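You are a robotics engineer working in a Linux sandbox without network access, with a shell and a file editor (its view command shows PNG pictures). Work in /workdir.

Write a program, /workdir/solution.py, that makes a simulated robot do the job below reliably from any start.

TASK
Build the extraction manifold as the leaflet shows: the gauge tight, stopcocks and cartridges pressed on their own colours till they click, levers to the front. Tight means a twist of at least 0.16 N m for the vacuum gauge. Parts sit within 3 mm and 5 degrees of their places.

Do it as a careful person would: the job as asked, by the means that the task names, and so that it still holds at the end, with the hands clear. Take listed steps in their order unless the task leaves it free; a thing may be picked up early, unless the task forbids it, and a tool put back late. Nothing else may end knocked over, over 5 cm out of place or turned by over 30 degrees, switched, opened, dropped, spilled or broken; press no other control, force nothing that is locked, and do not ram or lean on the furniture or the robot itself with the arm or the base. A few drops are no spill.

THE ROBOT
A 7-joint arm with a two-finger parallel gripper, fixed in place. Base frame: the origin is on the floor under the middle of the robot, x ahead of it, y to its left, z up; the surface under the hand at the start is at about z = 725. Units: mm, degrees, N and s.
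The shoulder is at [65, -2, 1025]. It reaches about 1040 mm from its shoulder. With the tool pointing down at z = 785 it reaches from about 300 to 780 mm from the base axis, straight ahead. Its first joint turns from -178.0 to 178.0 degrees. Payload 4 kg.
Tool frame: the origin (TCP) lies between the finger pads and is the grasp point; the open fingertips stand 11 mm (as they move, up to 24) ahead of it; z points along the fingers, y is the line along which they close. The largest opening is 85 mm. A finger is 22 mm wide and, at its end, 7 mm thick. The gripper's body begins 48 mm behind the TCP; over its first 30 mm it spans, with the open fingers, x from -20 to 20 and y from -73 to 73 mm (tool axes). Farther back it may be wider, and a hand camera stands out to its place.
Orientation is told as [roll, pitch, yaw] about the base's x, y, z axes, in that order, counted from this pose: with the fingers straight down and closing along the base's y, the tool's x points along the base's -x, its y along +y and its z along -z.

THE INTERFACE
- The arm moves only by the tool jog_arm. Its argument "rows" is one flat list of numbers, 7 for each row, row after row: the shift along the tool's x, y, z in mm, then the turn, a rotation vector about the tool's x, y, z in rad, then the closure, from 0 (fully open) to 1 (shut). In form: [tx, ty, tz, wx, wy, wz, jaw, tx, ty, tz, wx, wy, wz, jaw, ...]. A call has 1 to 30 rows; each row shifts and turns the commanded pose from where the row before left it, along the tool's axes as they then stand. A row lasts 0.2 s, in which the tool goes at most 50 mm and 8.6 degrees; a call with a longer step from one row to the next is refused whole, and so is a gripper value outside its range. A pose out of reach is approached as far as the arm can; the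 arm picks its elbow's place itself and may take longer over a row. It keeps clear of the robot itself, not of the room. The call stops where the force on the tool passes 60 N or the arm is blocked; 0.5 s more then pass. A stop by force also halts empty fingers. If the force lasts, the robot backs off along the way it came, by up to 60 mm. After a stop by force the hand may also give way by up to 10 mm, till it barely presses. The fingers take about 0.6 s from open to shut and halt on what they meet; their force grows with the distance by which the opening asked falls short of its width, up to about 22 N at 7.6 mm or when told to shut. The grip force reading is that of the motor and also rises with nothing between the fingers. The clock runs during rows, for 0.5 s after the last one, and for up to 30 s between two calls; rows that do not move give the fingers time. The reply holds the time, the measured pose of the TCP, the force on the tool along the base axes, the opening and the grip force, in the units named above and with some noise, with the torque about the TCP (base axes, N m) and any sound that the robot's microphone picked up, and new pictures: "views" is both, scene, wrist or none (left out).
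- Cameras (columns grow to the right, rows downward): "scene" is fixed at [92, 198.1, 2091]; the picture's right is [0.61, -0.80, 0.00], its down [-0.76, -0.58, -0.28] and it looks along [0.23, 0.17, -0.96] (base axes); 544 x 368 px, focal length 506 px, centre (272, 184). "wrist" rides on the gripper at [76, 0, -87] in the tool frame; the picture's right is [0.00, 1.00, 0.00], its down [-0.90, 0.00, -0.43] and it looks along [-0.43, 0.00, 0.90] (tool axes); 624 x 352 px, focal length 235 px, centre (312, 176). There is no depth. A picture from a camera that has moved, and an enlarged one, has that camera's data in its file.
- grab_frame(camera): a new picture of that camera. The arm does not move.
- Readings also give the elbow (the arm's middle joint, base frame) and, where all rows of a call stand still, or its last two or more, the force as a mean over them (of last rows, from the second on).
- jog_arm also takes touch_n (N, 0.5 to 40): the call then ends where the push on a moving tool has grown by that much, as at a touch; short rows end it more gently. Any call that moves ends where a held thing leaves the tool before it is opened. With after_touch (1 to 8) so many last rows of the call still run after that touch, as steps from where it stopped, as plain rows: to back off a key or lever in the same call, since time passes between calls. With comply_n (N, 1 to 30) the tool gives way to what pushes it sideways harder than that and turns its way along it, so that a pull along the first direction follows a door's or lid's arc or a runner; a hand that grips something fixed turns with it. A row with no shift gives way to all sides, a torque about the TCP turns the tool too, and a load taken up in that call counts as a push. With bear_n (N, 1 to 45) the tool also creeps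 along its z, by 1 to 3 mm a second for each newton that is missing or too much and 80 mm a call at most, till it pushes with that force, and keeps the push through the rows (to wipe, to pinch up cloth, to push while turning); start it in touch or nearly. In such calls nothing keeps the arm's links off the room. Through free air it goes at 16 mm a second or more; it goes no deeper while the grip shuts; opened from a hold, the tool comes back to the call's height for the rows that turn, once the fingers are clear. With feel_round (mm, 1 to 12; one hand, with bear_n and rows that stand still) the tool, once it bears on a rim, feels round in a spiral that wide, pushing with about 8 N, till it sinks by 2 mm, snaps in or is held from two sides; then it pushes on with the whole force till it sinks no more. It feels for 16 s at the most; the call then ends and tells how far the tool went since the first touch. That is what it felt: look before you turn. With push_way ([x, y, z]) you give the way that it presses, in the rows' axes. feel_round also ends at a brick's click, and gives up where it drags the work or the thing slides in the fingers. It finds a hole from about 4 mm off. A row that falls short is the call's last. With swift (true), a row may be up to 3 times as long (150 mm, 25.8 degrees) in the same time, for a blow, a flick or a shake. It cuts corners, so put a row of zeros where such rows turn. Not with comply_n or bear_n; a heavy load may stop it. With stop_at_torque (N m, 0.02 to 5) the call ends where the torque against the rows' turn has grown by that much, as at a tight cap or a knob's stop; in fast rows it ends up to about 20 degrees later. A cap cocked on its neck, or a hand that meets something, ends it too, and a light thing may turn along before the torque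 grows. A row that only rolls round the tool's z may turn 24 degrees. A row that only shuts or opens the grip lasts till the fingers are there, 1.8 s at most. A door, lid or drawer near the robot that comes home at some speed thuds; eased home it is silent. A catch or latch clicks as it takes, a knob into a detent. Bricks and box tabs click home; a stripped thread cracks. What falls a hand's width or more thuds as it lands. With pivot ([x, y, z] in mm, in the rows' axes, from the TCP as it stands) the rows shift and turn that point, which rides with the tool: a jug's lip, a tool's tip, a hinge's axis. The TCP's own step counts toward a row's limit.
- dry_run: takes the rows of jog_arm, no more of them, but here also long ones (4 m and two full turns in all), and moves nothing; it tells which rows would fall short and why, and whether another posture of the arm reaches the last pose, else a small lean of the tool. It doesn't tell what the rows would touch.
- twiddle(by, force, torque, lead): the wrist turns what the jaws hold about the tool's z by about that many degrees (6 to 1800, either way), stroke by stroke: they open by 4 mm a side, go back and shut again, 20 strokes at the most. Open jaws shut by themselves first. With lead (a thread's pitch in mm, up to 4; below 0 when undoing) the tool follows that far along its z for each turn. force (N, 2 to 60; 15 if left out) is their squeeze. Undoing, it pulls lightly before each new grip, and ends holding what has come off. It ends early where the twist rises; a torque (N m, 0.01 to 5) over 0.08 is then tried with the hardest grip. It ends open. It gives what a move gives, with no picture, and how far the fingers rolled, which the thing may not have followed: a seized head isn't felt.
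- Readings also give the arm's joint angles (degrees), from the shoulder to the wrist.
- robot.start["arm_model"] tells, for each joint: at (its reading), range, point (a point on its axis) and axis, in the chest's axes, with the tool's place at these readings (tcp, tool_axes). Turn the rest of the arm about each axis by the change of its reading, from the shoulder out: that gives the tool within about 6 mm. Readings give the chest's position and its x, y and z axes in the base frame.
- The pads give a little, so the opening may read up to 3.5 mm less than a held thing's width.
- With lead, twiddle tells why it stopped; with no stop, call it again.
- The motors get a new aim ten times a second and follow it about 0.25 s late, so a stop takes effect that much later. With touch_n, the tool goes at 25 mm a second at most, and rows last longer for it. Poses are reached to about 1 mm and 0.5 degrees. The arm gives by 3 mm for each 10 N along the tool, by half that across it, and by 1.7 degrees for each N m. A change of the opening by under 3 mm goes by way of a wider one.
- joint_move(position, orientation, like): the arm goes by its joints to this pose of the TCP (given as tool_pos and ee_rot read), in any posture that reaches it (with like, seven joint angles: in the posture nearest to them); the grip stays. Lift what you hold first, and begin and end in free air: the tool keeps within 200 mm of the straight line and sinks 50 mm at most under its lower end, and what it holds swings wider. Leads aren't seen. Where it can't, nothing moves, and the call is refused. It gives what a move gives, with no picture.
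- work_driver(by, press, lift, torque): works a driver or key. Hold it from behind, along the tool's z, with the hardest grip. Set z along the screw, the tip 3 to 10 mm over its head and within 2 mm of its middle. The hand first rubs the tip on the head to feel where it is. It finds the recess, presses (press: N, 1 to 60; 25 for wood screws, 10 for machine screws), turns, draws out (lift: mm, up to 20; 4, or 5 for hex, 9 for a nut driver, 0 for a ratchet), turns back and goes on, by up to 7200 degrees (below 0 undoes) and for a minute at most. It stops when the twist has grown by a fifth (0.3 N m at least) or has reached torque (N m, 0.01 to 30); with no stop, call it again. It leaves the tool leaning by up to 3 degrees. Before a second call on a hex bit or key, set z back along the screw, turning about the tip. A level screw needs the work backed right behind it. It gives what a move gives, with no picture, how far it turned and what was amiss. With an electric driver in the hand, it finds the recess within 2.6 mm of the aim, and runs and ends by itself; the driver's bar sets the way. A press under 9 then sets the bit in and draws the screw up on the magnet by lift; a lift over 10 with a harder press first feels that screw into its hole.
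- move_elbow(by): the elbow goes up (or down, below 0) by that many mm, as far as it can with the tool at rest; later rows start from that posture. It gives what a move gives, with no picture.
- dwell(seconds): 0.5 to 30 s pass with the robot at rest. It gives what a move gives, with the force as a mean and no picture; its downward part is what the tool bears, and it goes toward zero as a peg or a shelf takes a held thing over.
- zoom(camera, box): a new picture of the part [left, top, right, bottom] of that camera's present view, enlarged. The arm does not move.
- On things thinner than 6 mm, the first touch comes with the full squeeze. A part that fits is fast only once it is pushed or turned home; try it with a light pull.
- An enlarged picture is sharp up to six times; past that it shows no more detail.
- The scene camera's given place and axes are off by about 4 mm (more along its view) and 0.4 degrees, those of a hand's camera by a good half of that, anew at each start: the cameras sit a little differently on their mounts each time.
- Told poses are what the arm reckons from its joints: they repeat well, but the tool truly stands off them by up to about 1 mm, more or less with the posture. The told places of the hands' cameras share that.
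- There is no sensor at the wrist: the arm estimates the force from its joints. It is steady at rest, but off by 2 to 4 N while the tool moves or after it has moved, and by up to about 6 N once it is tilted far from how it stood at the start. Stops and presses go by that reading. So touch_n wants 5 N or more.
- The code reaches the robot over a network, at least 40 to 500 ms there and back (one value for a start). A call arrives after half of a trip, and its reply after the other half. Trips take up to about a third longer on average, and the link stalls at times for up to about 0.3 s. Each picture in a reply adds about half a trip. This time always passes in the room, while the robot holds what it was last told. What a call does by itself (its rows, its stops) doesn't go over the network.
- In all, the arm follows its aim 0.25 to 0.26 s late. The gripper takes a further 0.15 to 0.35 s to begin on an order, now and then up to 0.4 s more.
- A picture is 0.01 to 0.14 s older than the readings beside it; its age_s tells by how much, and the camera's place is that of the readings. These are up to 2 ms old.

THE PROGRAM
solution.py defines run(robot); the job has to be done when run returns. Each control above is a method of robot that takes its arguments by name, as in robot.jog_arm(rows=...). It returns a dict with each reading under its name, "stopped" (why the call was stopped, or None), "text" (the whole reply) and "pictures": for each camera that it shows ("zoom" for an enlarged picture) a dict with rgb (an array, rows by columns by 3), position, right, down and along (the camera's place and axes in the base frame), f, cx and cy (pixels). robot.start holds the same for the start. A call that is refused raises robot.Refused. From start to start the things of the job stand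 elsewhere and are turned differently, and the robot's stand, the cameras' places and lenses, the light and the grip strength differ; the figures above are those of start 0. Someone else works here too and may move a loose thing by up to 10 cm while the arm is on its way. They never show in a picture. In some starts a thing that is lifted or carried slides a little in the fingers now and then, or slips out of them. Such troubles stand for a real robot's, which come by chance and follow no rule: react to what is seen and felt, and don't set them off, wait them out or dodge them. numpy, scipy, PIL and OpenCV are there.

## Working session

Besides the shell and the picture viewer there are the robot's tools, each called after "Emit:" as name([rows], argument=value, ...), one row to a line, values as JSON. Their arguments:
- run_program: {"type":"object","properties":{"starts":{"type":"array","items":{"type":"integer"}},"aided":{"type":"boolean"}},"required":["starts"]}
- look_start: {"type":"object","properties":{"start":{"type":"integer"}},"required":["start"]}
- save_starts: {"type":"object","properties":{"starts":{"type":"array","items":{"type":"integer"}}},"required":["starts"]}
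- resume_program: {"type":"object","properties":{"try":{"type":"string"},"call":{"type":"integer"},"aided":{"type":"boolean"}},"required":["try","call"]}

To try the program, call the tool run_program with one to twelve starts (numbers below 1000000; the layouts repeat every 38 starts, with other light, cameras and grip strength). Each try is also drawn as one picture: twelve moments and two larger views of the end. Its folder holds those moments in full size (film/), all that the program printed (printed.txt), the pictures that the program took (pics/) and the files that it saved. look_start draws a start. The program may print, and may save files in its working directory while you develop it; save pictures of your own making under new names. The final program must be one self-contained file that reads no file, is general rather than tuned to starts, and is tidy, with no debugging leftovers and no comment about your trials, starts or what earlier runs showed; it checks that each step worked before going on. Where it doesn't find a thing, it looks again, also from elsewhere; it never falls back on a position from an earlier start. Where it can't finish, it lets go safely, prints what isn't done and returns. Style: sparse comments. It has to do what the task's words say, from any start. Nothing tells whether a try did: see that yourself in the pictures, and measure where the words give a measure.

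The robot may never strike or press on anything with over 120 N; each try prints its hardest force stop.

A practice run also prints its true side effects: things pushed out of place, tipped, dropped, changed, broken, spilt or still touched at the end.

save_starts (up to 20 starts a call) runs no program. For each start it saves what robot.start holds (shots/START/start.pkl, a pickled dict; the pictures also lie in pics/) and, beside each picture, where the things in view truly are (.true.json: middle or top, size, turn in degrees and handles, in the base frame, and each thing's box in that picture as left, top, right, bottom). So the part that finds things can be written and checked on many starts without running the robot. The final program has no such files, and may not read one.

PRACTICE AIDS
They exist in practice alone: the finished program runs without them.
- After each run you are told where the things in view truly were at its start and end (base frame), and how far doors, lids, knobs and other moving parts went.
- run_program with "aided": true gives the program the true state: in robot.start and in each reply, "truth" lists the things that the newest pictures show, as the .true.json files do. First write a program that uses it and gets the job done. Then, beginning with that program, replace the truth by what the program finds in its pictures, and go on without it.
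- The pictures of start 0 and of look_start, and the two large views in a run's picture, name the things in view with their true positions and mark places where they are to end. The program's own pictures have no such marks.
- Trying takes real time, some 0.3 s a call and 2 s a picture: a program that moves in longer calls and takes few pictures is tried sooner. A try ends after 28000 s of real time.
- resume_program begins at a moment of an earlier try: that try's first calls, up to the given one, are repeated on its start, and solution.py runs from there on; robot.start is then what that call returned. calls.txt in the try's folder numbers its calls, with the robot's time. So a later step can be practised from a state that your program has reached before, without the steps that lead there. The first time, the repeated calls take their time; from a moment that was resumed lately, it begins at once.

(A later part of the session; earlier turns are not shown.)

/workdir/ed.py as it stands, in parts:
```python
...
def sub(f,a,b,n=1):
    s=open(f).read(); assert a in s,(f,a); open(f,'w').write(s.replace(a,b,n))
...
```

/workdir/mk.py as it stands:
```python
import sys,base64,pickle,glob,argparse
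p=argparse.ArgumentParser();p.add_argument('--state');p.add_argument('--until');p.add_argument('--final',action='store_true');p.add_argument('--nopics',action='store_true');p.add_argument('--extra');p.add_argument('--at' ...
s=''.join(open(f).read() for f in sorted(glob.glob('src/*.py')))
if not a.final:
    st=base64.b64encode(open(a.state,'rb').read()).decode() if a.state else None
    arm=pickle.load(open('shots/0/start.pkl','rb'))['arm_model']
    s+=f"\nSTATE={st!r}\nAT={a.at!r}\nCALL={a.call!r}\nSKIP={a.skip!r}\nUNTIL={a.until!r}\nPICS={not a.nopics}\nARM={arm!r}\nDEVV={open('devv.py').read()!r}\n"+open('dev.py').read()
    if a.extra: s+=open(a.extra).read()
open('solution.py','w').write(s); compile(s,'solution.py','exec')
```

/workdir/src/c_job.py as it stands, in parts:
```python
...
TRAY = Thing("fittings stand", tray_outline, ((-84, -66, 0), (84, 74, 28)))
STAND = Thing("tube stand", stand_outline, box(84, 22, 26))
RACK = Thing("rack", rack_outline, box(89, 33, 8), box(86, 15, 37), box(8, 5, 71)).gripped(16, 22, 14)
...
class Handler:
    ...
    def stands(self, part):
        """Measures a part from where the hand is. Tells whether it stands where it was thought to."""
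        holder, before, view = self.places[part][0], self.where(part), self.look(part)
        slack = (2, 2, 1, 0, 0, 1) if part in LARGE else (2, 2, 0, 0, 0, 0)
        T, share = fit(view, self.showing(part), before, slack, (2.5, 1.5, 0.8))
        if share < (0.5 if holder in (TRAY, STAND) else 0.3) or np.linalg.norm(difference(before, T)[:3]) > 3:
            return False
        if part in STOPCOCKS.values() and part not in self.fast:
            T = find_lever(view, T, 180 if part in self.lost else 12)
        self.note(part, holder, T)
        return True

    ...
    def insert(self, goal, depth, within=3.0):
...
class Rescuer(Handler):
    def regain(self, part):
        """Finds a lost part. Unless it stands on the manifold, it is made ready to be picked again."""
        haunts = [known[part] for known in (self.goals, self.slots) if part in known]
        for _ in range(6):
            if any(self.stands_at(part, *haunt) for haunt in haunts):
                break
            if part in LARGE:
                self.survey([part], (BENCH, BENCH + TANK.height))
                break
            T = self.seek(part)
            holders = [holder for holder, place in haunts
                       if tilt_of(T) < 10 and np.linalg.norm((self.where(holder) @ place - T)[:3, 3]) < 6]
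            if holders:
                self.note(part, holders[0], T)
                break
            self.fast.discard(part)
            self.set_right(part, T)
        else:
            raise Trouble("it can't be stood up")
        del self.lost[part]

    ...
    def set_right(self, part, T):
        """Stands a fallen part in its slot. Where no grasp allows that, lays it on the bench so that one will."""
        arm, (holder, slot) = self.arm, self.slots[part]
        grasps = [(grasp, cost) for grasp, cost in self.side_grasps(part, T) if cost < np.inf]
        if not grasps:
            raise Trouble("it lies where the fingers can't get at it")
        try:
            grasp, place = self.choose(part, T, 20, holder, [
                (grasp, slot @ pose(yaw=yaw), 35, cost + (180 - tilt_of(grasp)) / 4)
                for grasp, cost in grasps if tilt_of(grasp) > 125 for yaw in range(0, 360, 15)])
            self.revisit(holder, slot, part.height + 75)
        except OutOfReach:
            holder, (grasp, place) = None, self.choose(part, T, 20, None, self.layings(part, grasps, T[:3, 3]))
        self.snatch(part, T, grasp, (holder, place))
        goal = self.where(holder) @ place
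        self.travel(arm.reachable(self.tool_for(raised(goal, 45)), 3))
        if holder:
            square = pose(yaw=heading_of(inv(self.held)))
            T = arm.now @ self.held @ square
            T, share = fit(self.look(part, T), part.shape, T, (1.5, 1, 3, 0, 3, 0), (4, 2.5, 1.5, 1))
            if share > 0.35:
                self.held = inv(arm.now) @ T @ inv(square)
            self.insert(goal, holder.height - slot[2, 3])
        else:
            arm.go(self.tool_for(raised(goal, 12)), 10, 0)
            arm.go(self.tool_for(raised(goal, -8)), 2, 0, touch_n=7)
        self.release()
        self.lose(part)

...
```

```bash
cd /workdir && cat src/b_arm.py; cat dev.py
```

```text
# ---------------------------------------------------------------- the arm

def fingertip(opening):
    """How far the fingertips stand ahead of the TCP."""
    return np.sqrt(57.5 ** 2 - (opening / 2 - 5.5) ** 2) - 33


def hand(point, heading, lean=0.0):
    """A tool pose. The camera is on the side `heading`, towards which the fingers lean."""
    return pose(*point, heading) @ nudge([0, 0, 0, 0, -lean, 0]) @ nudge([0, 0, 0, 180, 0, 0])


def heading_of(tool):
    return bearing(tool[:2, 1]) + 90


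def between(A, B, share):
    return A @ nudge(share * difference(A, B))


class Slipped(Trouble):
    """The held part has left the fingers."""


class Arm:
    def __init__(self, robot):
        self.robot = robot
        self.jaw = 0.0
        self.holding = False
        self.clicks = 0
        self.read(robot.start)
        self.aim = self.now
        model = robot.start["arm_model"]
        points = np.array(model["point"]) + robot.start["chest position"]
        self.shoulder = np.r_[points[0, :2], points[1, 2]]
        self.upper = np.linalg.norm(points[3] - points[1])
        self.fore = np.linalg.norm(points[5] - points[3])
        self.length = np.linalg.norm(np.subtract(model["tcp"], model["point"][5]))

    def read(self, reply):
        self.now = pose(*reply["tool_pos"])
        self.now[:3, :3] = Rotation.from_euler("xyz", reply["ee_rot"], degrees=True).as_matrix() * [-1, 1, -1]
        self.width = reply["gripper_width"]
        self.force = np.array(reply.get("mean force", reply["force"]))
        self.moment = np.array(reply["moment"])
        self.joints = reply["joint angles"]
        self.stopped = reply["stopped"]
        heard = "".join(line for line in reply["text"].splitlines() if line.startswith("heard"))
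        self.clicks += "snap" in heard or "click" in heard

    def call(self, control, **arguments):
        try:
            self.read(getattr(self.robot, control)(**arguments))
        except self.robot.Refused as refusal:
            raise Trouble(f"the arm refused a move: {refusal}") from None

    def wrist(self, tool):
        return tool[:3, 3] - self.length * tool[:3, 2] - self.shoulder

    def forearm(self, tool):
        """Its direction, with the elbow up."""
        wrist = self.wrist(tool)
        far = np.linalg.norm(wrist)
        bend = np.arccos(np.clip((far ** 2 + self.fore ** 2 - self.upper ** 2) / (2 * far * self.fore), -1, 1))
        rise = np.arcsin(wrist[2] / far) - bend
        return np.r_[np.cos(rise) * unit(wrist[:2]), np.sin(rise)]

    def wind(self, tool):
        """About the last joint's angle: 0 with the camera on the side away from the shoulder."""
        hinge = np.cross(self.forearm(tool), tool[:3, 2])
        x, y, _ = hinge @ tool[:3, :3] * np.sign(np.cross(self.wrist(tool), hinge)[2])
        return np.degrees(np.arctan2(x, -y))

    def spare(self, tool):
        """About how much reach is left at a pose; below 0 it can't be taken."""
        far = np.linalg.norm(self.wrist(tool))
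        fold = np.degrees(np.arccos(np.clip(self.forearm(tool) @ tool[:3, 2], -1, 1)))
        return min(self.upper + self.fore - 2 - far, far - 280, 4 * (114 - fold))

    def strain(self, tool):
        """How awkward a pose is; infinite where it can't be taken, or only with the wrist bent backward."""
        spare, wind = self.spare(tool), abs(self.wind(tool))
        forward = np.cross(unit(self.wrist(tool) * [1, 1, 0]), np.cross(self.forearm(tool), tool[:3, 2]))[2]
        if spare < 0 or wind > 162 + 2.6 * np.sqrt(spare) or forward < 0.1:
            return np.inf
        return max(0.0, 18 - spare) ** 2 / 12 + max(0.0, wind - 130) ** 2 / 150 + 40 * max(0.0, 0.3 - forward)

    def reachable(self, tool, spare=8.0):
        """The pose, leaning outward as far as it takes to reach it."""
        axis = np.cross(unit(np.r_[self.wrist(tool)[:2], 0]), [0, 0, 1])
        for lean in range(60):
            leant = tool @ nudge(np.r_[0, 0, 0, lean * axis @ tool[:3, :3]])
            if self.spare(leant) >= spare:
                return leant
        return tool

    def follow(self, path, rest=2, **options):
        """Runs through poses, one to a row. Tells whether it got to the end."""
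        path = list(path) + [path[-1]] * rest
        for first in range(0, len(path), 30):
            rows = []
            for T in path[first:first + 30]:
                step = difference(self.aim, T)
                rows += [*step[:3], *np.radians(step[3:]), self.jaw]
                self.aim = T
            self.call("jog_arm", rows=[round(float(x), 6) for x in rows], **options)
            miss = difference(self.aim, self.now)
            short = bool(self.stopped) or np.linalg.norm(miss[:3]) > 6 or np.linalg.norm(miss[3:]) > 2.5
            if "row's line" in (self.stopped or ""):
                self.aim = raised(self.aim, self.now[2, 3] - self.aim[2, 3])
            elif short or "feel_round" in options:
                self.aim = self.now
            if self.holding and (self.width < 3 or "left" in (self.stopped or "")):
                self.holding = False
                raise Slipped("it slipped out of the fingers")
            if short:
                return False
        if not options:
            self.aim = between(self.aim, self.now, 0.25)
        return True

    def straight(self, A, B, step, turn=8.0):
        way = difference(A, B)
        n = int(max(np.linalg.norm(way[:3]) / step, np.linalg.norm(way[3:]) / turn)) + 1
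        return [between(A, B, (i + 1) / n) for i in range(n)]

    def go(self, tool, step=30.0, rest=2, **options):
        return self.follow(self.straight(self.aim, tool, step), rest, **options)

    def align(self, tool, point, within=0.3, tries=4):
        """Goes to a pose and corrects, till a point that rides with the tool is over its place."""
        self.go(tool, 2.0)
        for _ in range(tries):
            if np.linalg.norm(self.force) > 20:
                raise Trouble("the hand met something")
            miss = apply(self.now, point) - apply(tool, point)
            if np.hypot(*miss[:2]) < within and abs(miss[2]) < 1 and abs(wrap(heading_of(self.now) - heading_of(tool))) < 0.6 * within:
                break
            self.aim = between(self.aim, self.now, 0.7)
            self.follow([between(self.aim, tool, 0.5), tool])

    def route(self, tool, height):
        """Up to a height, across and down, turning the way that the wrist allows."""
        start = self.aim
        wind = self.joints[6] + wrap(self.wind(start) - self.joints[6])
        turn = self.wind(tool) - wind + wrap(bearing(self.wrist(tool)) - bearing(self.wrist(start)))
        turn += wrap(heading_of(tool) - heading_of(start) - turn)
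        A, B = (raised(T, max(0.0, height - T[2, 3])) for T in (start, tool))
        level = pose(*B[:3, 3], -turn) @ pose(*-B[:3, 3]) @ B
        n = int(max(np.linalg.norm(B[:3, 3] - A[:3, 3]) / 10, abs(turn) / 2)) + 2
        across = []
        for share in np.linspace(0, 1, n):
            T = between(A, level, share)
            out = T[:2, 3] - self.shoulder[:2]
            place = self.shoulder[:2] + unit(out) * max(np.linalg.norm(out), 340)
            across.append(pose(*place, T[2, 3], share * turn) @ pose(*-T[:3, 3]) @ T)
        spare = min(8.0, max(0.0, min(self.spare(start), self.spare(tool))))
        fine = [self.reachable(T, spare) for T in self.straight(start, A, 10) + across + self.straight(B, tool, 10)]
        corners = {len(self.straight(start, A, 10)), len(fine) - len(self.straight(B, tool, 10)) - 1}
        path, last = [], start
        for i, (T, ahead) in enumerate(zip(fine, fine[1:] + [None])):
            way = np.full(6, np.inf) if ahead is None or i in corners else difference(last, ahead)
            if np.linalg.norm(way[:3]) > 44 or np.linalg.norm(way[3:]) > 8.3:
                path += self.straight(last, T, 45, 8.4)
                last = T
        return path

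    def travel(self, tool, height):
        """Goes to a pose by way of a safe height. Far below that it feels its way, since things may have been moved."""
        for attempt in range(3):
            path, descent = self.route(tool, height), []
            while tool[2, 3] < height - 25 and path[-1][2, 3] < height - 1:
                descent.insert(0, path.pop())
            if self.follow(path) and (not descent or self.follow(descent, touch_n=15)):
                return
            if np.linalg.norm(self.force) > 25 or "force" in (self.stopped or ""):
                raise Trouble("the hand met something on its way")
            self.call("move_elbow", by=200)
            if attempt:
                self.go(self.reachable(raised(self.now, max(0.0, height + 70 - self.now[2, 3]))))
                over = self.reachable(raised(tool, max(0.0, height + 70 - tool[2, 3])))
                angles = Rotation.from_matrix(over[:3, :3] * [-1, 1, -1]).as_euler("xyz", degrees=True)
                like = [bearing(self.wrist(over)), 45, 0, 70, 0, 65, np.clip(self.wind(over), -170, 170)]
                self.call("joint_move", position=over[:3, 3].tolist(), orientation=angles.tolist(),
                          like=[float(x) for x in like])
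            self.aim = self.now
        raise Trouble("the arm can't get there")

    def grip(self, opening):
        self.holding = False
        self.jaw = float(np.clip(1 - opening / 85, 0, 1))
        self.call("jog_arm", rows=[0, 0, 0, 0, 0, 0, self.jaw] * 2)

    def press(self, force, rows=6, **options):
        """Bears straight down."""
        down = (-self.aim[2, :3]).tolist()
        self.follow([self.aim] * rows, 0, bear_n=force, push_way=down, **options)


# ---------------------------------------------------------------- the cameras

class Eyes:
    def __init__(self, robot, arm):
        self.robot, self.arm = robot, arm
        pictures = robot.start["pictures"]
        self.gains = {name: white_balance(pictures[name]["rgb"]) for name in ("scene", "wrist")}
        self.whole = {name: View(pictures[name], self.gains[name]) for name in ("scene", "wrist")}
        self.seat = inv(arm.now) @ self.whole["wrist"].told
        self.mount = self.scene_error = np.eye(4)

    def look(self, camera, points=None, margin=10.0):
        """A new picture, enlarged round some points."""
        whole = self.whole[camera]
        whole.T = self.arm.now @ self.seat @ self.mount if camera == "wrist" else self.scene_error @ whole.told
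        if points is None:
            picture = self.robot.grab_frame(camera=camera)["pictures"][camera]
        else:
            pixels = np.clip(whole.project(points), 0, whole.size)
            extent = np.ptp(pixels, axis=0) + 2 * margin * whole.scale(points.mean(0))
            size = whole.size * np.clip((extent / whole.size).max(), 1 / 6, 1)
            corner = np.clip((pixels.min(0) + pixels.max(0) - size) / 2, 0, whole.size - size)
            box = np.r_[corner, np.minimum(corner + size, whole.size)]
            picture = self.robot.zoom(camera=camera, box=box.tolist())["pictures"]["zoom"]
        view = View(picture, self.gains[camera])
        if camera == "wrist":
            view.told[:3, 3] = (self.arm.now @ self.seat)[:3, 3]
            view.T = view.told @ self.mount
            view.blinds, view.linkage = self.fingers()
        else:
            view.T = self.scene_error @ view.told
        return view

    def fingers(self):
        half, tip = self.arm.width / 2 + 0.6, fingertip(self.arm.width)
        sides = [self.arm.now @ pose(yaw=side) for side in (0, 180)]
        pad = (-11, half, tip - 38), (11, half + 7.5, tip)
        back = (-9, half + 5, tip - 45), (9, half + 16, tip - 9)
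        return ([(T, *box) for T in sides for box in (pad, back)] + [(self.arm.now, (-32, -40, -90), (32, 40, -50))],
                [(T, (-20, half + 3, -60), (20, 75, tip - 36)) for T in sides])

# ======== DEV
import time, sys, pickle, base64, traceback, os, io
exec(DEVV)
LOG=open('log.txt','w'); N=[0]; NP=[0]; NV=[0]; TRUTH={}; FITS=open('fits.pkl','wb'); JOB=[None]; DROP={}; LASTV=[None]
def log(*a): print(' '.join(' '.join(str(x) for x in a).split()).replace('[ ','['),file=LOG,flush=True)
def caller(k=2,n=3):
    f=sys._getframe(k);o=[]
    while f and len(o)<n:
        if f.f_code.co_name not in('call','follow','<lambda>','<listcomp>','w','go','g','hook'): o.append(f.f_code.co_name)
        f=f.f_back
    return '<'.join(o)
def six(T): return np.r_[T[:3,3],yaw_of(T),tilt_of(T)].round(1)
class Spy:
    def __init__(s,r): s.r=r; s.start=r.start; s.Refused=r.Refused
    def __getattr__(s,name):
        def w(**k):
            cut=None
            if name=='jog_arm' and DROP.get(TRUTH.get('step')) is not None and JOB[0].arm.holding and 'bring' in caller(2,4) and len(k['rows'])>28:
                rows=np.reshape(k['rows'],(-1,7)); cut=int(DROP.pop(TRUTH['step'])*len(rows)); rows=np.vstack([rows,0*rows[:4]])[:cut+4].copy(); rows[cut:,6]=1-(JOB[0].arm.width+14)/85; k['rows']=rows.ravel().tolist()
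            try: r=getattr(s.r,name)(**k)
            except s.Refused as e: log('REFUSED',name,e); raise
            N[0]+=1
            if cut is not None: r=dict(r,stopped='the held thing left the tool'); log('DROPPED at row',cut)
            if 'truth' in r: TRUTH['l']=r['truth']
            if 'tool_pos' in r:
                known=('clock','tool_pos','ee_rot','force','mean force','moment','gripper_width','grip_force','joint angles','elbow','joints allow','chest')
                extra=' | '.join('TOUCH' if 'changed by as much' in l else 'TORQUE' if 'torque grew' in l else l[:220] for l in r['text'].split('\n') if not l.startswith(known))
                o=','.join(f'{a[:5]}={b}' for a,b in k.items() if a not in('rows','push_way'))
                j=r['joint angles']
                log(f"#{N[0]} {r['clock']} {name if name!='jog_arm' else len(k['rows'])//7} {caller(2,2)} {o} {r['tool_pos']} {r['ee_rot']} F{r['force']} M{r['moment'][2]} w{r['gripper_width']} j{j[2]:.0f},{j[3]:.0f},{j[6]:.0f} {'>> '+extra if extra else ''}".replace(', ',','))
            return r
        return w
_vi=View.__init__
def hook(s,picture,gains,*a,**k): _vi(s,picture,gains,*a,**k); s.raw=picture['rgb']; s.gains=gains; s.id=None
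View.__init__=hook
def keep(view):
    if view.id is None:
        NV[0]+=1; view.id=NV[0]; a=JOB[0].arm
        pickle.dump(('view',view.id,dict(png=cv2.imencode('.png',np.uint8(view.raw))[1],gains=view.gains,T=view.T,told=view.told,f=view.f,centre=view.centre,size=view.size,blinds=view.blinds,linkage=view.linkage,now=a.now,width=a.width,truth=TRUTH.get('l'),call=N[0])),FITS)
    return view.id
_fit=fit
def fit(view,outline,T,slack,*a,**k):
    Q,s=_fit(view,outline,T,slack,*a,**k)
    if caller(2,1) in('spot','triangulate'): return Q,s
    LASTV[0]=view; NP[0]+=1; nm=outline.__qualname__.split(".")[0].replace('_outline','')
    log(f'fit{NP[0]} {nm} {caller(2,2)} s{s:.2f} d{difference(T,Q).round(1)+0} -> {six(Q)}')
    pickle.dump(('fit',NP[0],dict(view=keep(view),name=nm,by=caller(2,2),step=TRUTH.get('step'),T=T,Q=Q,s=s,pts=outline(view.eye(Q))[:,:3])),FITS); FITS.flush()
    return Q,s
def record(view,outline,Q,s,nm):
    NP[0]+=1; log(f'fit{NP[0]} {nm} s{s:.2f} -> {six(Q)}')
    pickle.dump(('fit',NP[0],dict(view=keep(view),name=nm,by=nm,step=TRUTH.get('step'),T=Q,Q=Q,s=s,pts=outline(view.eye(Q))[:,:3])),FITS); FITS.flush()
_spot=spot
def spot(view,shape,point,radius,*a):
    F=_spot(view,shape,point,radius,*a); record(view,shape,*F[0],f'spot{radius}'); return F
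_tri=triangulate
def triangulate(a,b,shape,T):
    Q,s=_tri(a,b,shape,T); record(b,shape,Q,s,'tri'); return Q,s
_seek=Rescuer.seek
def hook(self,part):
    log('SEEK',part.name,self.lost[part].round()); T=_seek(self,part); c=mid(part,T); t=truth_of(part.name); t=min(t,key=lambda t:np.linalg.norm(t[0]-c)) if t else None
    log('FOUND',part.name,c.round(),'tilt %.0f'%tilt_of(T),*(('err',(c-t[0]).round(1),'true tilt',t[2]) if t else ())); return T
Rescuer.seek=hook
_choose=Handler.choose
def hook(self,part,start,lift,target,options):
    g,p=_choose(self,part,start,lift,target,options)
    if 'set_right' in caller(2,2): e=self.where(target)@p; log('PLAN',target and target.name,'leans %.0f %.0f'%(180-tilt_of(start@g),180-tilt_of(e@g)),'along %.1f'%g[2,1],'to',six(e))
    return g,p
Handler.choose=hook
def truth_of(name):
    return [(t['centre'],t['yaw'],t['tilt'],t['foot_top_z']) for t in TRUTH.get('l',[]) if t['name'].endswith(name.rstrip(' 1234'))]
def mid(part,T): return apply(T,(part.corners.min(0)+part.corners.max(0))/2)
_ch=Handler.check_hold
def hook(self,*a,**k):
    h=self.held.copy(); r=_ch(self,*a,**k); T=self.arm.now@self.held; c=mid(self.part,T)
    t=truth_of(self.part.name); t=min(t,key=lambda t:np.linalg.norm(t[0]-c)) if t else None
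    d=difference(np.eye(4),self.held@inv(h)).round(1)+0
    log('HOLD',self.part.name,f'SLID {d}' if d.any() else '','tilt %.1f'%tilt_of(T),*(('err',(c-t[0]).round(1),'yaw %.1f'%wrap(yaw_of(T)-t[1]),'true tilt',t[2]) if t else ())); return r
Handler.check_hold=hook
_steps=Job.steps
def state(job):
    d={k:v for k,v in vars(job).items() if k not in('arm','eyes','hold')}
    return d,(job.eyes.mount,job.eyes.scene_error),job.eyes.seat,job.eyes.gains,job.arm.jaw,job.arm.aim,job.arm.holding
ALL={p.name:p for p in [GAUGE,*LARGE,*TUBES,*STOPCOCKS.values(),*CARTRIDGES.values()]}
class Pk(pickle.Pickler):
    def persistent_id(s,o): return o.name if isinstance(o,Thing) else None
class Up(pickle.Unpickler):
    def persistent_load(s,i): return ALL[i]
def steps(self):
    out=[]; L=_steps(self); JOB[0]=self
    if STATE:
        name,N[0],(d,(self.eyes.mount,self.eyes.scene_error),self.eyes.seat,self.eyes.gains,self.arm.jaw,self.arm.aim,self.arm.holding)=Up(io.BytesIO(base64.b64decode(STATE))).load()
        N[0]=(CALL or N[0])+3
        if AT: name=AT; self.arm.aim=self.arm.now; self.arm.jaw=1-self.arm.width/85
        vars(self).update(d); L=L[[n for n,_ in L].index(name):]
    if UNTIL: L=L[:[n for n,_ in L].index(UNTIL)+1]
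    L=[(n,f) for n,f in L if not any(s and s in n for s in SKIP.split(','))]
    return L
def attempt(self,name,step):
    log(f'=== {name} at call {N[0]} real {time.time()-T0:.0f}'); TRUTH['step']=name; save(self); return _attempt(self,name,step)
def save(self):
    with open(f'state_{N[0]}.pkl','wb') as o: Pk(o).dump((TRUTH['step'],N[0],state(self)))
_attempt=Job.attempt; Job.attempt=attempt; _ti=Trouble.__init__
def hook(s,*a): _ti(s,*a); log('!!!',TRUTH.get('step'),a,caller(2,4),'TRUTH',truth_of(TRUTH.get('step','?')))
Trouble.__init__=hook
_regain=Rescuer.regain
def hook(self,part): log('== regain at call',N[0]); save(self); _regain(self,part); log('== regained',getattr(self.places[part][0],'name',None),f'real {time.time()-T0:.0f}')
Rescuer.regain=hook
Job.steps=steps
_run=run; T0=time.time()
def run(robot):
    s=Spy(robot)
    if STATE:
        s.start=dict(robot.dwell(seconds=.5)); s.start['arm_model']=ARM
        s.start['pictures']={c:robot.grab_frame(camera=c)['pictures'][c] for c in('scene','wrist')}
    try: _run(s)
    except Exception as e: log('CRASH',traceback.format_exc()[-900:]); print('CRASH',e)
    finally: log(f'END real {time.time()-T0:.0f}')
```

```bash
cd /workdir && cat src/a_vision.py
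```

```text
"""Builds the extraction manifold: gauge, rack, tubes, lid, stopcocks, cartridges.

Lengths are in mm and angles in degrees. A pose is a 4 x 4 matrix; a part's own frame
has its origin in the middle of its underside, with z up.
"""
import copy
import itertools
from contextlib import suppress
from functools import cached_property, partial

import cv2
import numpy as np
from scipy.optimize import least_squares
from scipy.spatial import Delaunay
from scipy.spatial.transform import Rotation

BENCH = 725.0
ROW = (-63.0, -21.0, 21.0, 63.0)
PORTS = dict(zip(("red", "yellow", "green", "blue"), ROW))


class Trouble(Exception):
    """A step did not work out."""


# ---------------------------------------------------------------- geometry

def pose(x=0.0, y=0.0, z=0.0, yaw=0.0):
    c, s = np.cos(np.radians(yaw)), np.sin(np.radians(yaw))
    return np.array([[c, -s, 0, x], [s, c, 0, y], [0, 0, 1, z], [0, 0, 0, 1]], float)


def nudge(v):
    """The pose, or poses, for a shift and a rotation vector."""
    v = np.array(v, float)
    T = np.zeros(v.shape[:-1] + (4, 4))
    T[..., :3, :3] = Rotation.from_rotvec(v[..., 3:], degrees=True).as_matrix()
    T[..., :3, 3] = v[..., :3]
    T[..., 3, 3] = 1
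    return T


def difference(A, B):
    """The nudge that takes A to B, in A's axes."""
    D = inv(A) @ B
    return np.r_[D[:3, 3], Rotation.from_matrix(D[:3, :3]).as_rotvec(degrees=True)]


def inv(T):
    return np.linalg.inv(T)


def apply(T, points):
    return np.asarray(points, float) @ T[:3, :3].T + T[:3, 3]


def raised(T, by):
    return pose(z=by) @ T


def bearing(v):
    return np.degrees(np.arctan2(v[1], v[0]))


def yaw_of(T):
    return bearing(T[:2, 0])


def tilt_of(T):
    return np.degrees(np.arccos(np.clip(T[2, 2], -1, 1)))


def wrap(angle):
    return (angle + 180) % 360 - 180


def unit(v):
    return v / (np.linalg.norm(v, axis=-1, keepdims=True) + 1e-12)


def behind(eye, points, low, high):
    """Which points a box hides from the eye."""
    way = points - eye + 1e-9
    a, b = (np.array(low) - eye) / way, (np.array(high) - eye) / way
    enter, leave = np.minimum(a, b).max(-1), np.maximum(a, b).min(-1)
    return (enter < leave) & (leave > 0) & (enter < 0.99)


# ---------------------------------------------------------------- outlines
# An outline has a row for each edge point: its place, its direction, and the mix of
# red, green and blue that is higher on its left side. It depends on where the eye is.

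LIGHT = np.full(3, 1 / 3)
DARK = -LIGHT
CREAM = np.array([0.9, 0.4, -0.5])
TEAL = np.array([-1.6, 1.3, 0.3])
GLASS = 2.5 * TEAL + 0.5 * DARK
EITHER = np.zeros(3)
HUES = {"red": np.array([1, -0.8, -0.2]), "yellow": np.array([0.4, 0.6, -1]),
        "green": np.array([-0.8, 1, -0.2]), "blue": np.array([-0.6, -0.4, 1])}
ABOVE = np.array([0.0, 1.0, 1e4])


def line(a, b, mix, n):
    a, b = np.array(a, float), np.array(b, float)
    t = (np.arange(n)[:, None] + 0.5) / n
    return np.hstack([a + t * (b - a), np.tile(np.r_[unit(b - a), mix], (n, 1))])


def rectangle(x, y, z, a, b, mix, gap=6.0):
    corners = np.array([(x - a, y - b, z), (x + a, y - b, z), (x + a, y + b, z), (x - a, y + b, z)])
    return np.vstack([line(p, q, mix, max(3, int(np.linalg.norm(q - p) / gap)))
                      for p, q in zip(corners, np.roll(corners, -1, 0))])


def arc(x, y, z, r, mix, n=16, middle=0.0, half=np.pi):
    t = middle + half * ((np.arange(n) + 0.5) * 2 / n - 1)
    return np.c_[x + r * np.cos(t), y + r * np.sin(t), z + 0 * t,
                 -np.sin(t), np.cos(t), 0 * t, np.tile(mix, (n, 1))]


def barrel(eye, r, low, high, mix, band=False, n=12):
    """The contour of a cylinder, or of a band round one."""
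    near = np.arctan2(eye[1], eye[0])
    half = np.arccos(min(0.99, r / (np.hypot(*eye[:2]) + 1e-6)))
    left, right = (r * np.array([np.cos(a), np.sin(a)]) for a in (near + half, near - half))
    edges = [line([*left, low], [*left, high], mix, n), line([*right, high], [*right, low], mix, n)]
    for z, sign in ((low, 1), (high, -1)):
        if band or sign * (eye[2] - z) > 0:
            edges.append(arc(0, 0, z, r, sign * mix, n, near, half))
        else:
            edges.append(arc(0, 0, z, r, -sign * mix, n, near + np.pi, np.pi - half))
    return np.vstack(edges)


def unhidden(eye, edges, *boxes):
    edges = np.vstack(edges)
    for low, high in boxes:
        edges = edges[~behind(eye, edges[:, :3], low, high)]
    return edges


def tank_outline(eye):
    plate = rectangle(33, 0, 3, 133, 44, DARK)
    return unhidden(eye, [rectangle(0, 0, 93, 96, 40, TEAL), rectangle(0, 0, 93, 90, 34, -TEAL),
                          plate[plate[:, 0] > 100], rectangle(146, 0, 41.6, 15.8, 15.8, LIGHT)],
                    ((126, -20, 3), (166, 20, 41)))


def rack_outline(eye):
    base = rectangle(0, 0, 7.9, 89.6, 33.3, DARK)
    base[np.cross(base[:, 3:6], eye - base[:, :3])[:, 2] < 0, 2] = 3.5
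    return unhidden(eye, [base, rack_deck_outline(eye)], ((-86, -15, 9), (86, 15, 36.5)), ((-8, -5, 38), (8, 5, 71)))


def rack_deck_outline(eye):
    holes = [arc(x, 0, 36.75, 8.65, DARK if eye is ABOVE else EITHER) for x in ROW]
    return unhidden(eye, [rectangle(0, 0, 37.5, 86, 14.75, EITHER)] + holes, ((-8, -5, 38), (8, 5, 71)))


def row_of_holes(eye, z, r):
    return np.vstack([arc(x, 0, z, r, DARK, 8, np.arctan2(eye[1], eye[0] - x), np.pi if eye is ABOVE else 1.4)
                      for x in ROW])


def stand_outline(eye):
    top = unhidden(eye, [rectangle(0, 0, 26, 83.8, 21.9, CREAM, 4)], *[((x - 8, -8, 27), (x + 8, 8, 71)) for x in ROW])
    return np.vstack([top, row_of_holes(eye, 26, 8.8)])


def lid_outline(eye):
    edges = [rectangle(0, 0, 13.7, 97.7, 41.8, CREAM, 12)]
    for colour, x in PORTS.items():
        hue = HUES[colour]
        edges += [arc(x, 0, 28, 10.9, hue, 24), arc(x, 0, 28, 4.3, -hue, 8),
                  rectangle(x, -27.5, 14, 13.9, 8.4, hue)]
    return unhidden(eye, edges, ((-84, -13, 14), (84, 13, 27.5)))


def tray_outline(eye):
    top = unhidden(eye, [rectangle(0, 4, 28, 83.8, 69.8, CREAM)], ((-20, 34, 33), (20, 74, 51)))
    return np.vstack([top, row_of_holes(eye, 28, 9)])


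def above(outline, z):
    def upper(eye):
        rows = outline(eye)
        return rows[rows[:, 2] > z]
    return upper


def level_edges(outline):
    def level(eye):
        rows = outline(eye)
        return rows[np.abs(rows[:, 5]) < 0.5]
    return level


def carried(outline, T):
    """The outline of a thing that lies at T in another frame."""
    def moved(eye):
        rows = outline(apply(inv(T), eye))
        return np.c_[apply(T, rows[:, :3]), rows[:, 3:6] @ T[:3, :3].T, rows[:, 6:]]
    return moved


def gauge_outline(eye):
    return np.vstack([arc(0, 0, 32.2, 18.05, LIGHT, 48), arc(0, 0, 32.6, 1.8, DARK, 8),
                      barrel(eye, 19.9, 17.4, 31.1, DARK)])


def tube_outline(eye):
    near = np.arctan2(eye[1], eye[0])
    label = [arc(0, 0, z, 8.15, mix, 12, near + side, 1.2)
             for z, side, mix in ((44, 0, EITHER), (58, 0, EITHER), (44, np.pi, EITHER), (58, np.pi, DARK))]
    return np.vstack([arc(0, 0, 66, 6.8, DARK, 24), arc(0, 0, 66, 8, LIGHT, 24), barrel(eye, 8, 0.7, 66, EITHER)[:36]] + label)


def stopcock_outline(colour):
    def outline(eye):
        return unhidden(eye, [barrel(eye, 6.5, 8, 34, HUES[colour])[:36], arc(0, 0, 34, 3.75, DARK),
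                              arc(0, 0, 32.7, 2.5, DARK), arc(0, 0, 34, 6.45, EITHER, 24)],
                        ((-2, -16, 12), (2, -11, 30)), ((-4, -12, 15), (4, -6.6, 23)))
    return outline


def cartridge_outline(colour):
    def outline(eye):
        band = unhidden(eye, [barrel(eye, 7.6, 29, 62, HUES[colour], True, 16)[:48]], ((-9, -9, 68), (9, 9, 70)))
        return np.vstack([band, arc(0, 0, 70, 6.37, DARK, 24), arc(0, 0, 70, 9.5, EITHER, 16)])
    return outline


# The outlines above are of upright things. These hold from every side, for parts that have fallen.

def gauge_shape(eye):
    edges, side = [barrel(eye, 19.9, 17.4, 31.5, DARK)], np.hypot(*eye[:2])
    if eye[2] > 32 + 0.3 * side:
        edges += [arc(0, 0, 32.2, 18.05, LIGHT, 24), arc(0, 0, 32.6, 1.8, DARK, 12)]
    if eye[2] < 0.3 * side:
        edges += [barrel(eye, 8.6, 10.3, 17.4, HUES["yellow"], n=9)]
    if abs(eye[2]) < 0.7 * side:
        edges += [barrel(eye, 4.8, 0, 10, HUES["yellow"], n=6)[:18]]
    return np.vstack(edges)


def tube_shape(eye):
    near, side = np.arctan2(eye[1], eye[0]), np.hypot(*eye[:2])
    if eye[2] > 33 + side:
        label = [arc(0, 0, z, 8.15, 3 * mix, 10, near, 1.1) for z, mix in ((44, LIGHT), (58, DARK))]
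        rim = [arc(0, 0, 66, 6.75, 3 * DARK, 20), arc(0, 0, 66, 8.1, 3 * LIGHT, 12)]
        return np.vstack([barrel(eye, 8, 0.2, 44, GLASS + DARK, n=9)[:27]] + label + rim)
    body = barrel(eye, 8, 0.2, 44, GLASS)[:36]
    if eye[2] < -side:
        return np.vstack([body, barrel(eye, 8.15, 44, 58, 2 * LIGHT, True, 8)[16:]])
    mouth = barrel(eye, 8, 58, 66, GLASS)
    return np.vstack([body, barrel(eye, 8.15, 44, 58, -GLASS, True)[24:], mouth[:24:4], mouth[36:]])


def stopcock_shape(colour):
    def shape(eye):
        if abs(eye[2]) < 1.2 * np.hypot(*eye[:2]):
            end = barrel(eye, 2.1, 0.3, 8, HUES[colour], n=5)[:15]
        else:
            end = arc(0, 0, 34, 3.75, DARK, 12) if eye[2] > 0 else arc(0, 0, 2, 2.1, EITHER, 6)
        return np.vstack([barrel(eye, 6.5, 8, 34, HUES[colour]), end])
    return shape


def lever_shape(eye):
    bar = carried(lambda eye: barrel(eye, 2.2, 11, 31, LIGHT), pose(0, -13.5))(eye)
    return unhidden(eye, [bar[:24], bar[24::3]], ((-5.5, -5.5, 8), (5.5, 5.5, 34)))


def cartridge_shape(colour):
    def shape(eye):
        body = [barrel(eye, 7.6, 29, 63.8, HUES[colour], True), barrel(eye, 7.3, 12, 29, EITHER, n=8)[:16],
                barrel(eye, 2, 0.3, 8, EITHER, n=3)[:9]]
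        top = arc(0, 0, 70, 6.37, DARK) if eye[2] > np.hypot(*eye[:2]) else barrel(eye, 9.5, 68.5, 70, EITHER, n=8)[24:]
        return np.vstack([unhidden(eye, body, ((-8, -8, 68), (8, 8, 70)), ((-6, -6, 12), (6, 6, 28))), top])
    return shape


# ---------------------------------------------------------------- pictures

ROUGHLY = (4, 2.5, 1.5, 1.5)


def white_balance(rgb):
    pixels = rgb.reshape(-1, 3).astype(np.float32) + 1
    level = pixels.mean(1)
    usable = (level >= np.median(level)) & (pixels.max(1) < 250)
    if usable.sum() < 100:
        return np.ones(3, np.float32)
    return 1 / np.median(pixels[usable] / level[usable, None], axis=0)


def sample(image, pixels, how=cv2.INTER_LINEAR):
    return cv2.remap(image, pixels.astype(np.float32), None, how, borderMode=cv2.BORDER_REPLICATE)


def slopes(image, mix, blur, floor):
    """The direction in which a mix of colours grows; it fades out where the slope is weak."""
    level = cv2.GaussianBlur(image.mean(2), (0, 0), 3 * blur) + 15
    plane = cv2.GaussianBlur(image @ np.float32(mix if np.any(mix) else LIGHT), (0, 0), blur)
    g = np.dstack([cv2.Sobel(plane, -1, 1, 0), cv2.Sobel(plane, -1, 0, 1)]) * (blur / 8 / level[..., None])
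    return g / np.sqrt((g * g).sum(2, keepdims=True) + floor ** 2)


class View:
    """A picture with its camera. Boxes in `blinds` hide what is behind them, those in `linkage` only where it is black."""

    def __init__(self, picture, gains):
        self.told = np.eye(4)
        axes = np.array([picture["right"], picture["down"], picture["along"]], float).T
        self.told[:3, :3] = Rotation.from_matrix(axes).as_matrix()
        self.told[:3, 3] = picture["position"]
        self.T = self.told
        self.f = picture["f"]
        self.centre = np.array([picture["cx"], picture["cy"]]) - 0.5
        self.image = cv2.GaussianBlur(np.float32(picture["rgb"]) * np.float32(gains), (0, 0), 0.7)
        self.size = np.array(self.image.shape[1::-1])
        self.blinds, self.linkage = [], []

    def project(self, points):
        q = (points - self.T[:3, 3]) @ self.T[:3, :3]
        return self.f * q[..., :2] / np.maximum(q[..., 2:], 1) + self.centre

    def on_plane(self, pixels, z):
        q = (np.asarray(pixels, float) - self.centre) / self.f
        rays = q @ self.T[:3, :2].T + self.T[:3, 2]
        return self.T[:3, 3] + rays * (z - self.T[2, 3]) / np.minimum(rays[..., 2:], -0.05)

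    def eye(self, T):
        return apply(inv(T), self.T[:3, 3])

    def scale(self, point):
        """Pixels to the mm."""
        return self.f / max(30.0, (point - self.T[:3, 3]) @ self.T[:3, 2])

    def shows(self, points):
        pixels = self.project(points)
        seen = ((pixels > 3) & (pixels < self.size - 4)).all(-1)
        for T, low, high in self.blinds:
            seen &= ~behind(self.eye(T), apply(inv(T), points), low, high)
        for T, low, high in self.linkage:
            x, y = np.moveaxis(np.clip(pixels, 0, self.size - 1).astype(int), -1, 0)
            seen &= ~(behind(self.eye(T), apply(inv(T), points), low, high) & self.black[y, x])
        return seen

    @cached_property
    def black(self):
        level = self.image.max(2)
        return cv2.erode(level, np.ones((9, 9))) < 0.3 * np.percentile(level, 85)

    def colours(self, points):
        return sample(self.image, self.project(points)[None])[0]

    def plan(self, corner, shape, step, z):
        """The picture as it falls on a level plane, and where it has something to show."""
        y, x = np.mgrid[:shape[0], :shape[1]] * step
        points = np.dstack([x + corner[0], y + corner[1], 0 * x + z])
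        blur = 0.4 * step * self.scale(points[shape[0] // 2, shape[1] // 2])
        return sample(cv2.GaussianBlur(self.image, (0, 0), min(blur, 6)), self.project(points)), self.shows(points)

    def normals(self, points, ways):
        pixels = self.project(points)
        along = unit(self.project(points + 0.1 * ways) - pixels)
        return pixels, along, along[..., ::-1] * [1, -1]


class Edges:
    """The edges that a picture has within `reach` mm of an outline."""
    scale = span = 1.0

    def __init__(self, view, outline, T, reach):
        rows = outline(view.eye(T))
        self.view, self.count = view, len(rows)
        rows = rows[view.shows(apply(T, rows[:, :3]))]
        points, ways = apply(T, rows[:, :3]), rows[:, 3:6] @ T[:3, :3].T
        pixels, along, left = view.normals(points, ways)
        self.found, shift = np.zeros(len(rows), bool), np.zeros(len(rows))
        if len(rows) >= 6:
            self.scale = view.scale(points.mean(0))
            self.span = max(2.5, reach * self.scale)
            self.found, shift = self.nearest(pixels, along, left, rows[:, None, 6:])
        self.points, self.left = rows[self.found, :3], left[self.found]
        self.pixels = (pixels + shift[:, None] * left)[self.found]
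        self.fixes = unit(np.cross(ways, points - view.T[:3, 3])[:, :2])

    def nearest(self, pixels, along, left, mix):
        """Which points have an edge, and how many pixels to their left it lies."""
        offsets = np.arange(-np.ceil(self.span) - 1, np.ceil(self.span) + 1.1, 0.5)
        across = pixels[:, None] + offsets[:, None] * left[:, None]
        profile = np.mean([sample(self.view.image, across + k * along[:, None], cv2.INTER_CUBIC)
                           for k in (-2, -1, 0, 1, 2)], 0)
        rise = (profile[:, 4:] - profile[:, :-4]) / (profile.mean((1, 2), keepdims=True) + 15)
        offsets = offsets[2:-2]
        rise = np.where(mix.any(2), (rise * mix).sum(2), np.abs(rise.mean(2)))
        before, at, after = rise[:, :-2], rise[:, 1:-1], rise[:, 2:]
        peak = (at >= before) & (at > after) & (at > 0.025)
        merit = peak * np.sqrt(np.abs(at)) * np.exp(-0.7 * (offsets[1:-1] / self.span) ** 2)
        i, j = np.arange(len(pixels)), merit.argmax(1)
        return peak[i, j], offsets[j + 1] + 0.25 * (after - before)[i, j] / np.maximum((2 * at - before - after)[i, j], 1e-9)

    def misses(self, T):
        return ((self.view.project(apply(T, self.points)) - self.pixels) * self.left).sum(1)

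    def matched(self, T, close):
        return np.abs(self.misses(T)) < max(1.0, close * self.scale)

    def share(self, T, close):
        """Each point fixes the thing in one level direction. This is the matching share in the worst one."""
        matched = self.fixes[self.found][self.matched(T, close)]
        shares = np.linalg.eigvals(np.linalg.solve(self.fixes.T @ self.fixes + 1.5 * np.eye(2), matched.T @ matched))
        return max(0.0, shares.real.min()) * min(1.0, len(self.fixes) / (0.4 * self.count))


def search(view, outline, z, low, high, step=3.0, yaws=range(0, 360, 4), count=4, apart=2):
    """The likeliest upright poses of a thing standing at height z between two corners."""
    rows = outline(ABOVE)
    rows = rows[::1 + len(rows) // 130]
    pad = int(np.linalg.norm(rows[:, :2], axis=1).max() / step) + 2
    w, h = (np.subtract(high, low) / step).astype(int) + 1
    plans, fields = {}, {}
    keys = [(2 * round(row[2] / 2), *row[6:]) for row in rows]
    for key in set(keys):
        if key[0] not in plans:
            plans[key[0]] = view.plan(np.subtract(low, pad * step), (h + 2 * pad, w + 2 * pad), step, z + key[0])
        image, seen = plans[key[0]]
        fields[key] = cv2.split(slopes(image, key[1:], 0.9, 0.015) * seen[..., None])
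    best, best_yaw = np.full((h, w), -1, np.float32), np.zeros((h, w))
    for yaw in yaws:
        turn = pose(yaw=yaw)[:2, :2]
        places = np.round(rows[:, :2] @ turn.T / step).astype(int) + pad
        lefts = np.c_[-rows[:, 4], rows[:, 3]] @ turn.T / len(rows)
        total = np.zeros((h, w), np.float32)
        for key, (x, y), left in zip(keys, places, lefts):
            if any(key[1:]):
                for field, share in zip(fields[key], left):
                    cv2.scaleAdd(field[y:y + h, x:x + w], share, total, total)
        best_yaw[total > best] = yaw
        best = np.maximum(best, total)
    found = []
    for _ in range(count):
        y, x = np.unravel_index(best.argmax(), best.shape)
        found.append(pose(low[0] + x * step, low[1] + y * step, z, best_yaw[y, x]))
        cv2.circle(best, (int(x), int(y)), apart, -1, -1)
    return found


def best_of(view, outline, poses, grain):
    """The pose, of many about `grain` mm apart, whose outline suits the picture best."""
    middle = poses[len(poses) // 2]
    rows = outline(view.eye(middle))
    blur = max(1.0, 0.6 * grain * view.scale(apply(middle, rows[:, :3].mean(0))))
    score = np.zeros(len(poses))
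    turns = poses[:, :3, :3].transpose(0, 2, 1)
    for mix in np.unique(rows[:, 6:], axis=0):
        part = rows[(rows[:, 6:] == mix).all(1)]
        pixels, _, left = view.normals(part[:, :3] @ turns + poses[:, None, :3, 3], part[:, 3:6] @ turns)
        agree = (sample(slopes(view.image, mix, blur, 0.02), pixels) * left).sum(2) ** 3
        agree *= ((pixels > 0) & (pixels < view.size)).all(2)
        score += (agree if mix.any() else 0.6 * np.abs(agree)).sum(1)
    return poses[score.argmax()]


def fit(view, outline, T, slack, reaches=(4, 2.5, 1.5, 0.8), second=None):
    """Lays an outline on the edges of a picture, or of two. `slack` is how far each of the pose's six
    numbers may be off. Gives the pose and the share of edges that match, in the direction where fewest do."""
    views = [view, second] if second else [view]
    prior, slack = T, np.maximum(slack, 1e-3)
    probes = nudge(0.01 * np.eye(6))
    for reach in reaches:
        edges = [Edges(view, outline, T, reach) for view in views]
        if any(len(e.points) < 6 for e in edges):
            return T, 0.0
        for width in (0.6, 0.4, 0.25, 0.18, 0.18):
            H, pull = np.diag(slack ** -2.0), difference(prior, T) / slack ** 2
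            for e in edges:
                miss = e.misses(T)
                J = np.stack([(e.misses(T @ probe) - miss) / 0.01 for probe in probes], 1)
                weight = 1 / (1 + (miss / width / e.span) ** 2) ** 2
                H, pull = H + J.T @ (weight[:, None] * J), pull + J.T @ (weight * miss)
            T = T @ nudge(-np.linalg.solve(H, pull))
    return T, min(e.share(T, max(0.25, 0.45 * reach)) for e in edges)


def facing(view, point):
    """A frame at a point, with its z towards the camera."""
    way = view.T[:3, 3] - point
    return pose(*point, bearing(way)) @ nudge([0, 0, 0, 0, np.degrees(np.arccos(unit(way)[2])), 0])


def spot(view, shape, point, radius, count=1):
    """Likely poses, with their shares, of a round thing that lies in any way with its middle near a point."""
    frame, level = facing(view, point), copy.copy(view)
    level.T, level.linkage = inv(frame) @ view.T, []
    level.blinds = [(inv(frame) @ T, low, high) for T, low, high in view.blinds]
    found = []
    for tilt in (8, 18, 30, 45, 65, 90, 120, 145, 165):
        lie = nudge([0, 0, 0, 0, tilt, 0])
        flat = carried(shape, lie)(ABOVE) * [1, 1, 0, 1, 1, 0, 1, 1, 1]
        flat[:, 3:6] = unit(flat[:, 3:6])
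        for yaws in (range(0, 180, 10), range(180, 360, 10)):
            for T in search(level, lambda eye: flat, 0, (-radius, -radius), (radius, radius), 1.5, yaws, count, 15):
                T, share = fit(view, carried(shape, lie), frame @ T, (4, 4, 6, 0, 10, 10), ROUGHLY)
                found.append((T @ lie, np.sqrt(share * contrast(view, shape, T @ lie))))
    return sorted(found, key=lambda f: -f[1])


def triangulate(first, second, shape, T):
    """Fixes a round thing, spotted at T in one picture, with a second picture."""
    T = T @ pose(yaw=bearing(first.eye(T)))
    ray = unit(first.T[:3, 3] - T[:3, 3])
    poses = [pose(*depth * ray) @ T @ nudge([0, 0, 0, 0, tilt, 0]) for depth in range(-24, 25, 2) for tilt in range(-30, 31, 6)]
    T, share = fit(first, shape, best_of(second, shape, np.array(poses), 2), (5, 5, 5, 10, 10, 0), ROUGHLY, second)
    return T, np.sqrt(share * min(contrast(view, shape, T) for view in (first, second)))


def agreement(view, outline, T, close=0.25):
    """The share of an outline that lies on edges."""
    edges = Edges(view, outline, T, 2 * close)
    return edges.matched(T, close).sum() / max(len(edges.fixes), 30)


def contrast(view, outline, T):
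    """How clearly the colours on the two sides of an outline differ the right way, up to 1."""
    rows = outline(view.eye(T))
    rows = rows[rows[:, 6:].any(1)]
    if not len(rows):
        return 0.0
    points = apply(T, rows[:, :3])
    pixels, along, left = view.normals(points, rows[:, 3:6] @ T[:3, :3].T)
    steps = view.scale(T[:3, 3]) * np.array([a * along + b * left for a in (-1, 0, 1) for b in (0.9, 1.6)])
    inner, outer = (sample(view.image, pixels + side * steps).mean(0) for side in (1, -1))
    rise = ((inner - outer) * rows[:, 6:]).sum(1) / (np.maximum(inner, outer).mean(1) + 15)
    seen = view.shows(points)
    return max(0.0, np.tanh(rise[seen] / 0.15).sum() / max(seen.sum(), 0.7 * len(rows)))


def find_lever(view, T, span):
    """A stopcock's pose, turned to where a bar as wide as its lever stands out from both sides."""
    crest = [(-11.4, z) for z in (26, 27.5, 29)] + [(y, 30.7) for y in (-12.3, -13.1, -13.9, -14.7)]
    points = [(x + dx, y, z) for y, z in crest for x in (-2, -1, 1, 2) for dx in (-0.3, 0, 0.3)]
    turns = np.arange(-span, span + 0.1, 0.25)
    seen = np.array([view.colours(apply(T @ pose(yaw=turn), points)) for turn in turns])
    a, b, c, d = np.log(seen.reshape(len(turns), -1, 4, 3, 3).mean(3) + 15).transpose(2, 0, 1, 3)
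    score = np.sqrt(np.maximum(0, ((b - a) * (c - d)).sum(2))).sum(1)
    weight = np.maximum(1e-9, score - 0.6 * score.max()) * (np.abs(turns - turns[score.argmax()]) < 4)
    return T @ pose(yaw=np.average(turns, weights=weight))


def calibrate(views, poses, outline):
    """The hand camera's true seat, and a thing's pose on the bench, from where it appears in several views."""
    T = pose(*np.mean(poses, 0)[:2, 3], BENCH, yaw_of(poses[0]))
    x = np.zeros(10)
    slack = np.array([3, 3, 3, 0.3, 0.3, 0.3, 20, 20, 0.3, 5])

    def place(x):
        for view in views:
            view.T = view.told @ nudge(x[:6])
        return T @ pose(*x[6:])

    seen = [Edges(view, outline, fit(view, outline, at, (4, 4, 4, 0.5, 0.5, 2), (2, 1.2, 0.8))[0], 0.8)
            for view, at in zip(views, poses)]

    def misses(x):
        at = place(x)
        return np.concatenate([edges.misses(at) for edges in seen])

    weight = 1.0
    for width in (3, 1.5, 1, 1):
        x = least_squares(lambda x: np.r_[0.4 * weight * misses(x), x / slack], x).x
        weight = 1 / (1 + (misses(x) / width) ** 2)
    return nudge(x[:6]), place(x), np.median(np.abs(misses(x)))
```

```bash
cd /workdir && cat ed.py lg.sh rs.sh; ls runs | tail -30; cat tmp/x_drop4.py; cat tmp/x_drop6.py; df -h . | tail -1; nproc
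```

```text
V='src/a_vision.py';A='src/b_arm.py';J='src/c_job.py'
def sub(f,a,b,n=1):
    s=open(f).read(); assert a in s,(f,a); open(f,'w').write(s.replace(a,b,n))
def span(f,a,b,new):
    s=open(f).read(); i=s.index(a); j=s.index(b,i) if b else len(s); open(f,'w').write(s[:i]+new+s[j:])
#!/bin/bash
# lg.sh run pattern [width]
for d in $(ls -d runs/$1*); do echo "## $d"; grep -E "$2" $d/log.txt | cut -c1-${3:-200}; done
#!/bin/bash
# rescue summary
for d in $(ls -d runs/$1*); do echo "## $d"; grep -E "^(===|!!!|== regain|FOUND|PLAN|CRASH)|hardest" $d/log.txt | grep -vE "out of reach',\) choose<set_right|slipped out of the fingers',\) travel<travel<bring" | sed -E 's/ TRUTH.*//; s/^!!! [a-z]+ ?[a-z0-9]* \(/! /; s/ real [0-9]+//; s/<regain.*//; s/^FOUND [a-z]+ ?[a-z0-9]* /F /; s/ to \[.*//; s/fittings stand|tube stand/S/; s/ along -?0.0//; s/true tilt/tt/; s/== regain at call/r@/; s/^#([0-9]+).*hardest/#\1 hardest/' | cut -c1-${2:-110} | uniq | awk '/^===/{printf "\n"} {printf "%s; ", $0}'; echo; done
023_start41
023_start42
023_start43
023_start48
024_start41
024_start42
024_start43
024_start48
024_start50
024_start52
025_start39
025_start45
025_start46
025_start47
025_start51
025_start53
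025_start54
025_start55
026_start76
026_start78
026_start80
026_start81
026_start82
026_start85
027_start77
027_start84
027_start86
027_start87
027_start89
027_start91

# full run with injected drops
RNG=np.random.default_rng(int(time.time()*1e6)%9999991)
_cs=list(RNG.permutation(list(PORTS)))
for _n in RNG.permutation(['gauge','rack','lid','tube %d'%RNG.integers(1,5),_cs[0]+' cartridge',_cs[1]+' stopcock'])[:2]: DROP[str(_n)]=RNG.uniform(.05,.95)
log('DROPS',DROP)

RNG=np.random.default_rng(int(time.time()*1000)%99999)
def _run(robot):
    job=Job(robot); steps=dict(job.steps()); cs=list(RNG.permutation(list(PORTS)))
    steps['finding the things'](); steps['reading the colours']()
    lid=job.places[LID]; rack=job.places[RACK]; names=['gauge','tube %d'%RNG.integers(1,3),cs[1]+' stopcock',cs[0]+' cartridge',cs[2]+' stopcock',cs[3]+' cartridge','tube %d'%RNG.integers(3,5)]
    for name in names:
        part=ALL[name]; DROP[name]=RNG.uniform(0,.3); TRUTH['step']=name; log('===',name)
        job.places[LID]=(TANK,LID_HOME); job.places[RACK]=(TANK,RACK_HOME)
        with suppress(Trouble): steps[name]()
        job.places[LID]=lid; job.places[RACK]=rack
        for _ in range(3):
            with suppress(Trouble): job.back_off()
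            if part not in job.lost: break
            try: job.take_stock(); job.regain(part)
            except Trouble as e:
                if 'be found' in str(e): break
        with suppress(Trouble): job.back_off()
        job.lost.pop(part,None)
/dev/vda        252G  6.5G   75G   8% /
2
```

```bash
cd /workdir && cat > tmp/e.py <<'E'
from ed import *
sub(J,"if share < (0.5 if holder in (TRAY, STAND) else 0.3) or","if share < (0.5 if holder in (TRAY, STAND, RACK) else 0.3) or")
sub(J,"""        haunts = [known[part] for known in (self.goals, self.slots) if part in known]
""","""        haunts = [known[part] for known in (self.goals, self.slots) if part in known]
        self.places.pop(part, None)
""")
sub(J,"self.insert(goal, holder.height - slot[2, 3])","depth = holder.height - slot[2, 3]\n            self.insert(goal, depth, max(3.0, depth - 14))")
E
PYTHONPATH=. python3 tmp/e.py && grep -n "depth - 14" -B2 src/c_job.py; ./lg.sh 025 "fit[0-9]+ above stands" 100 | awk '{print $4}' | sort | uniq -c | head -20; python3 mk.py --final; wc -l solution.py
```

```text
701-                self.held = inv(arm.now) @ T @ inv(square)
702-            depth = holder.height - slot[2, 3]
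703:            self.insert(goal, depth, max(3.0, depth - 14))
      8 
      1 s0.73
      1 s0.74
      1 s0.75
      1 s0.78
      2 s0.79
      6 s0.80
      8 s0.81
      3 s0.82
      5 s0.83
      8 s0.84
      6 s0.85
     15 s0.86
      5 s0.87
      4 s0.88
      7 s0.89
      4 s0.90
      6 s0.91
      6 s0.92
     18 s0.93
1807 solution.py
```

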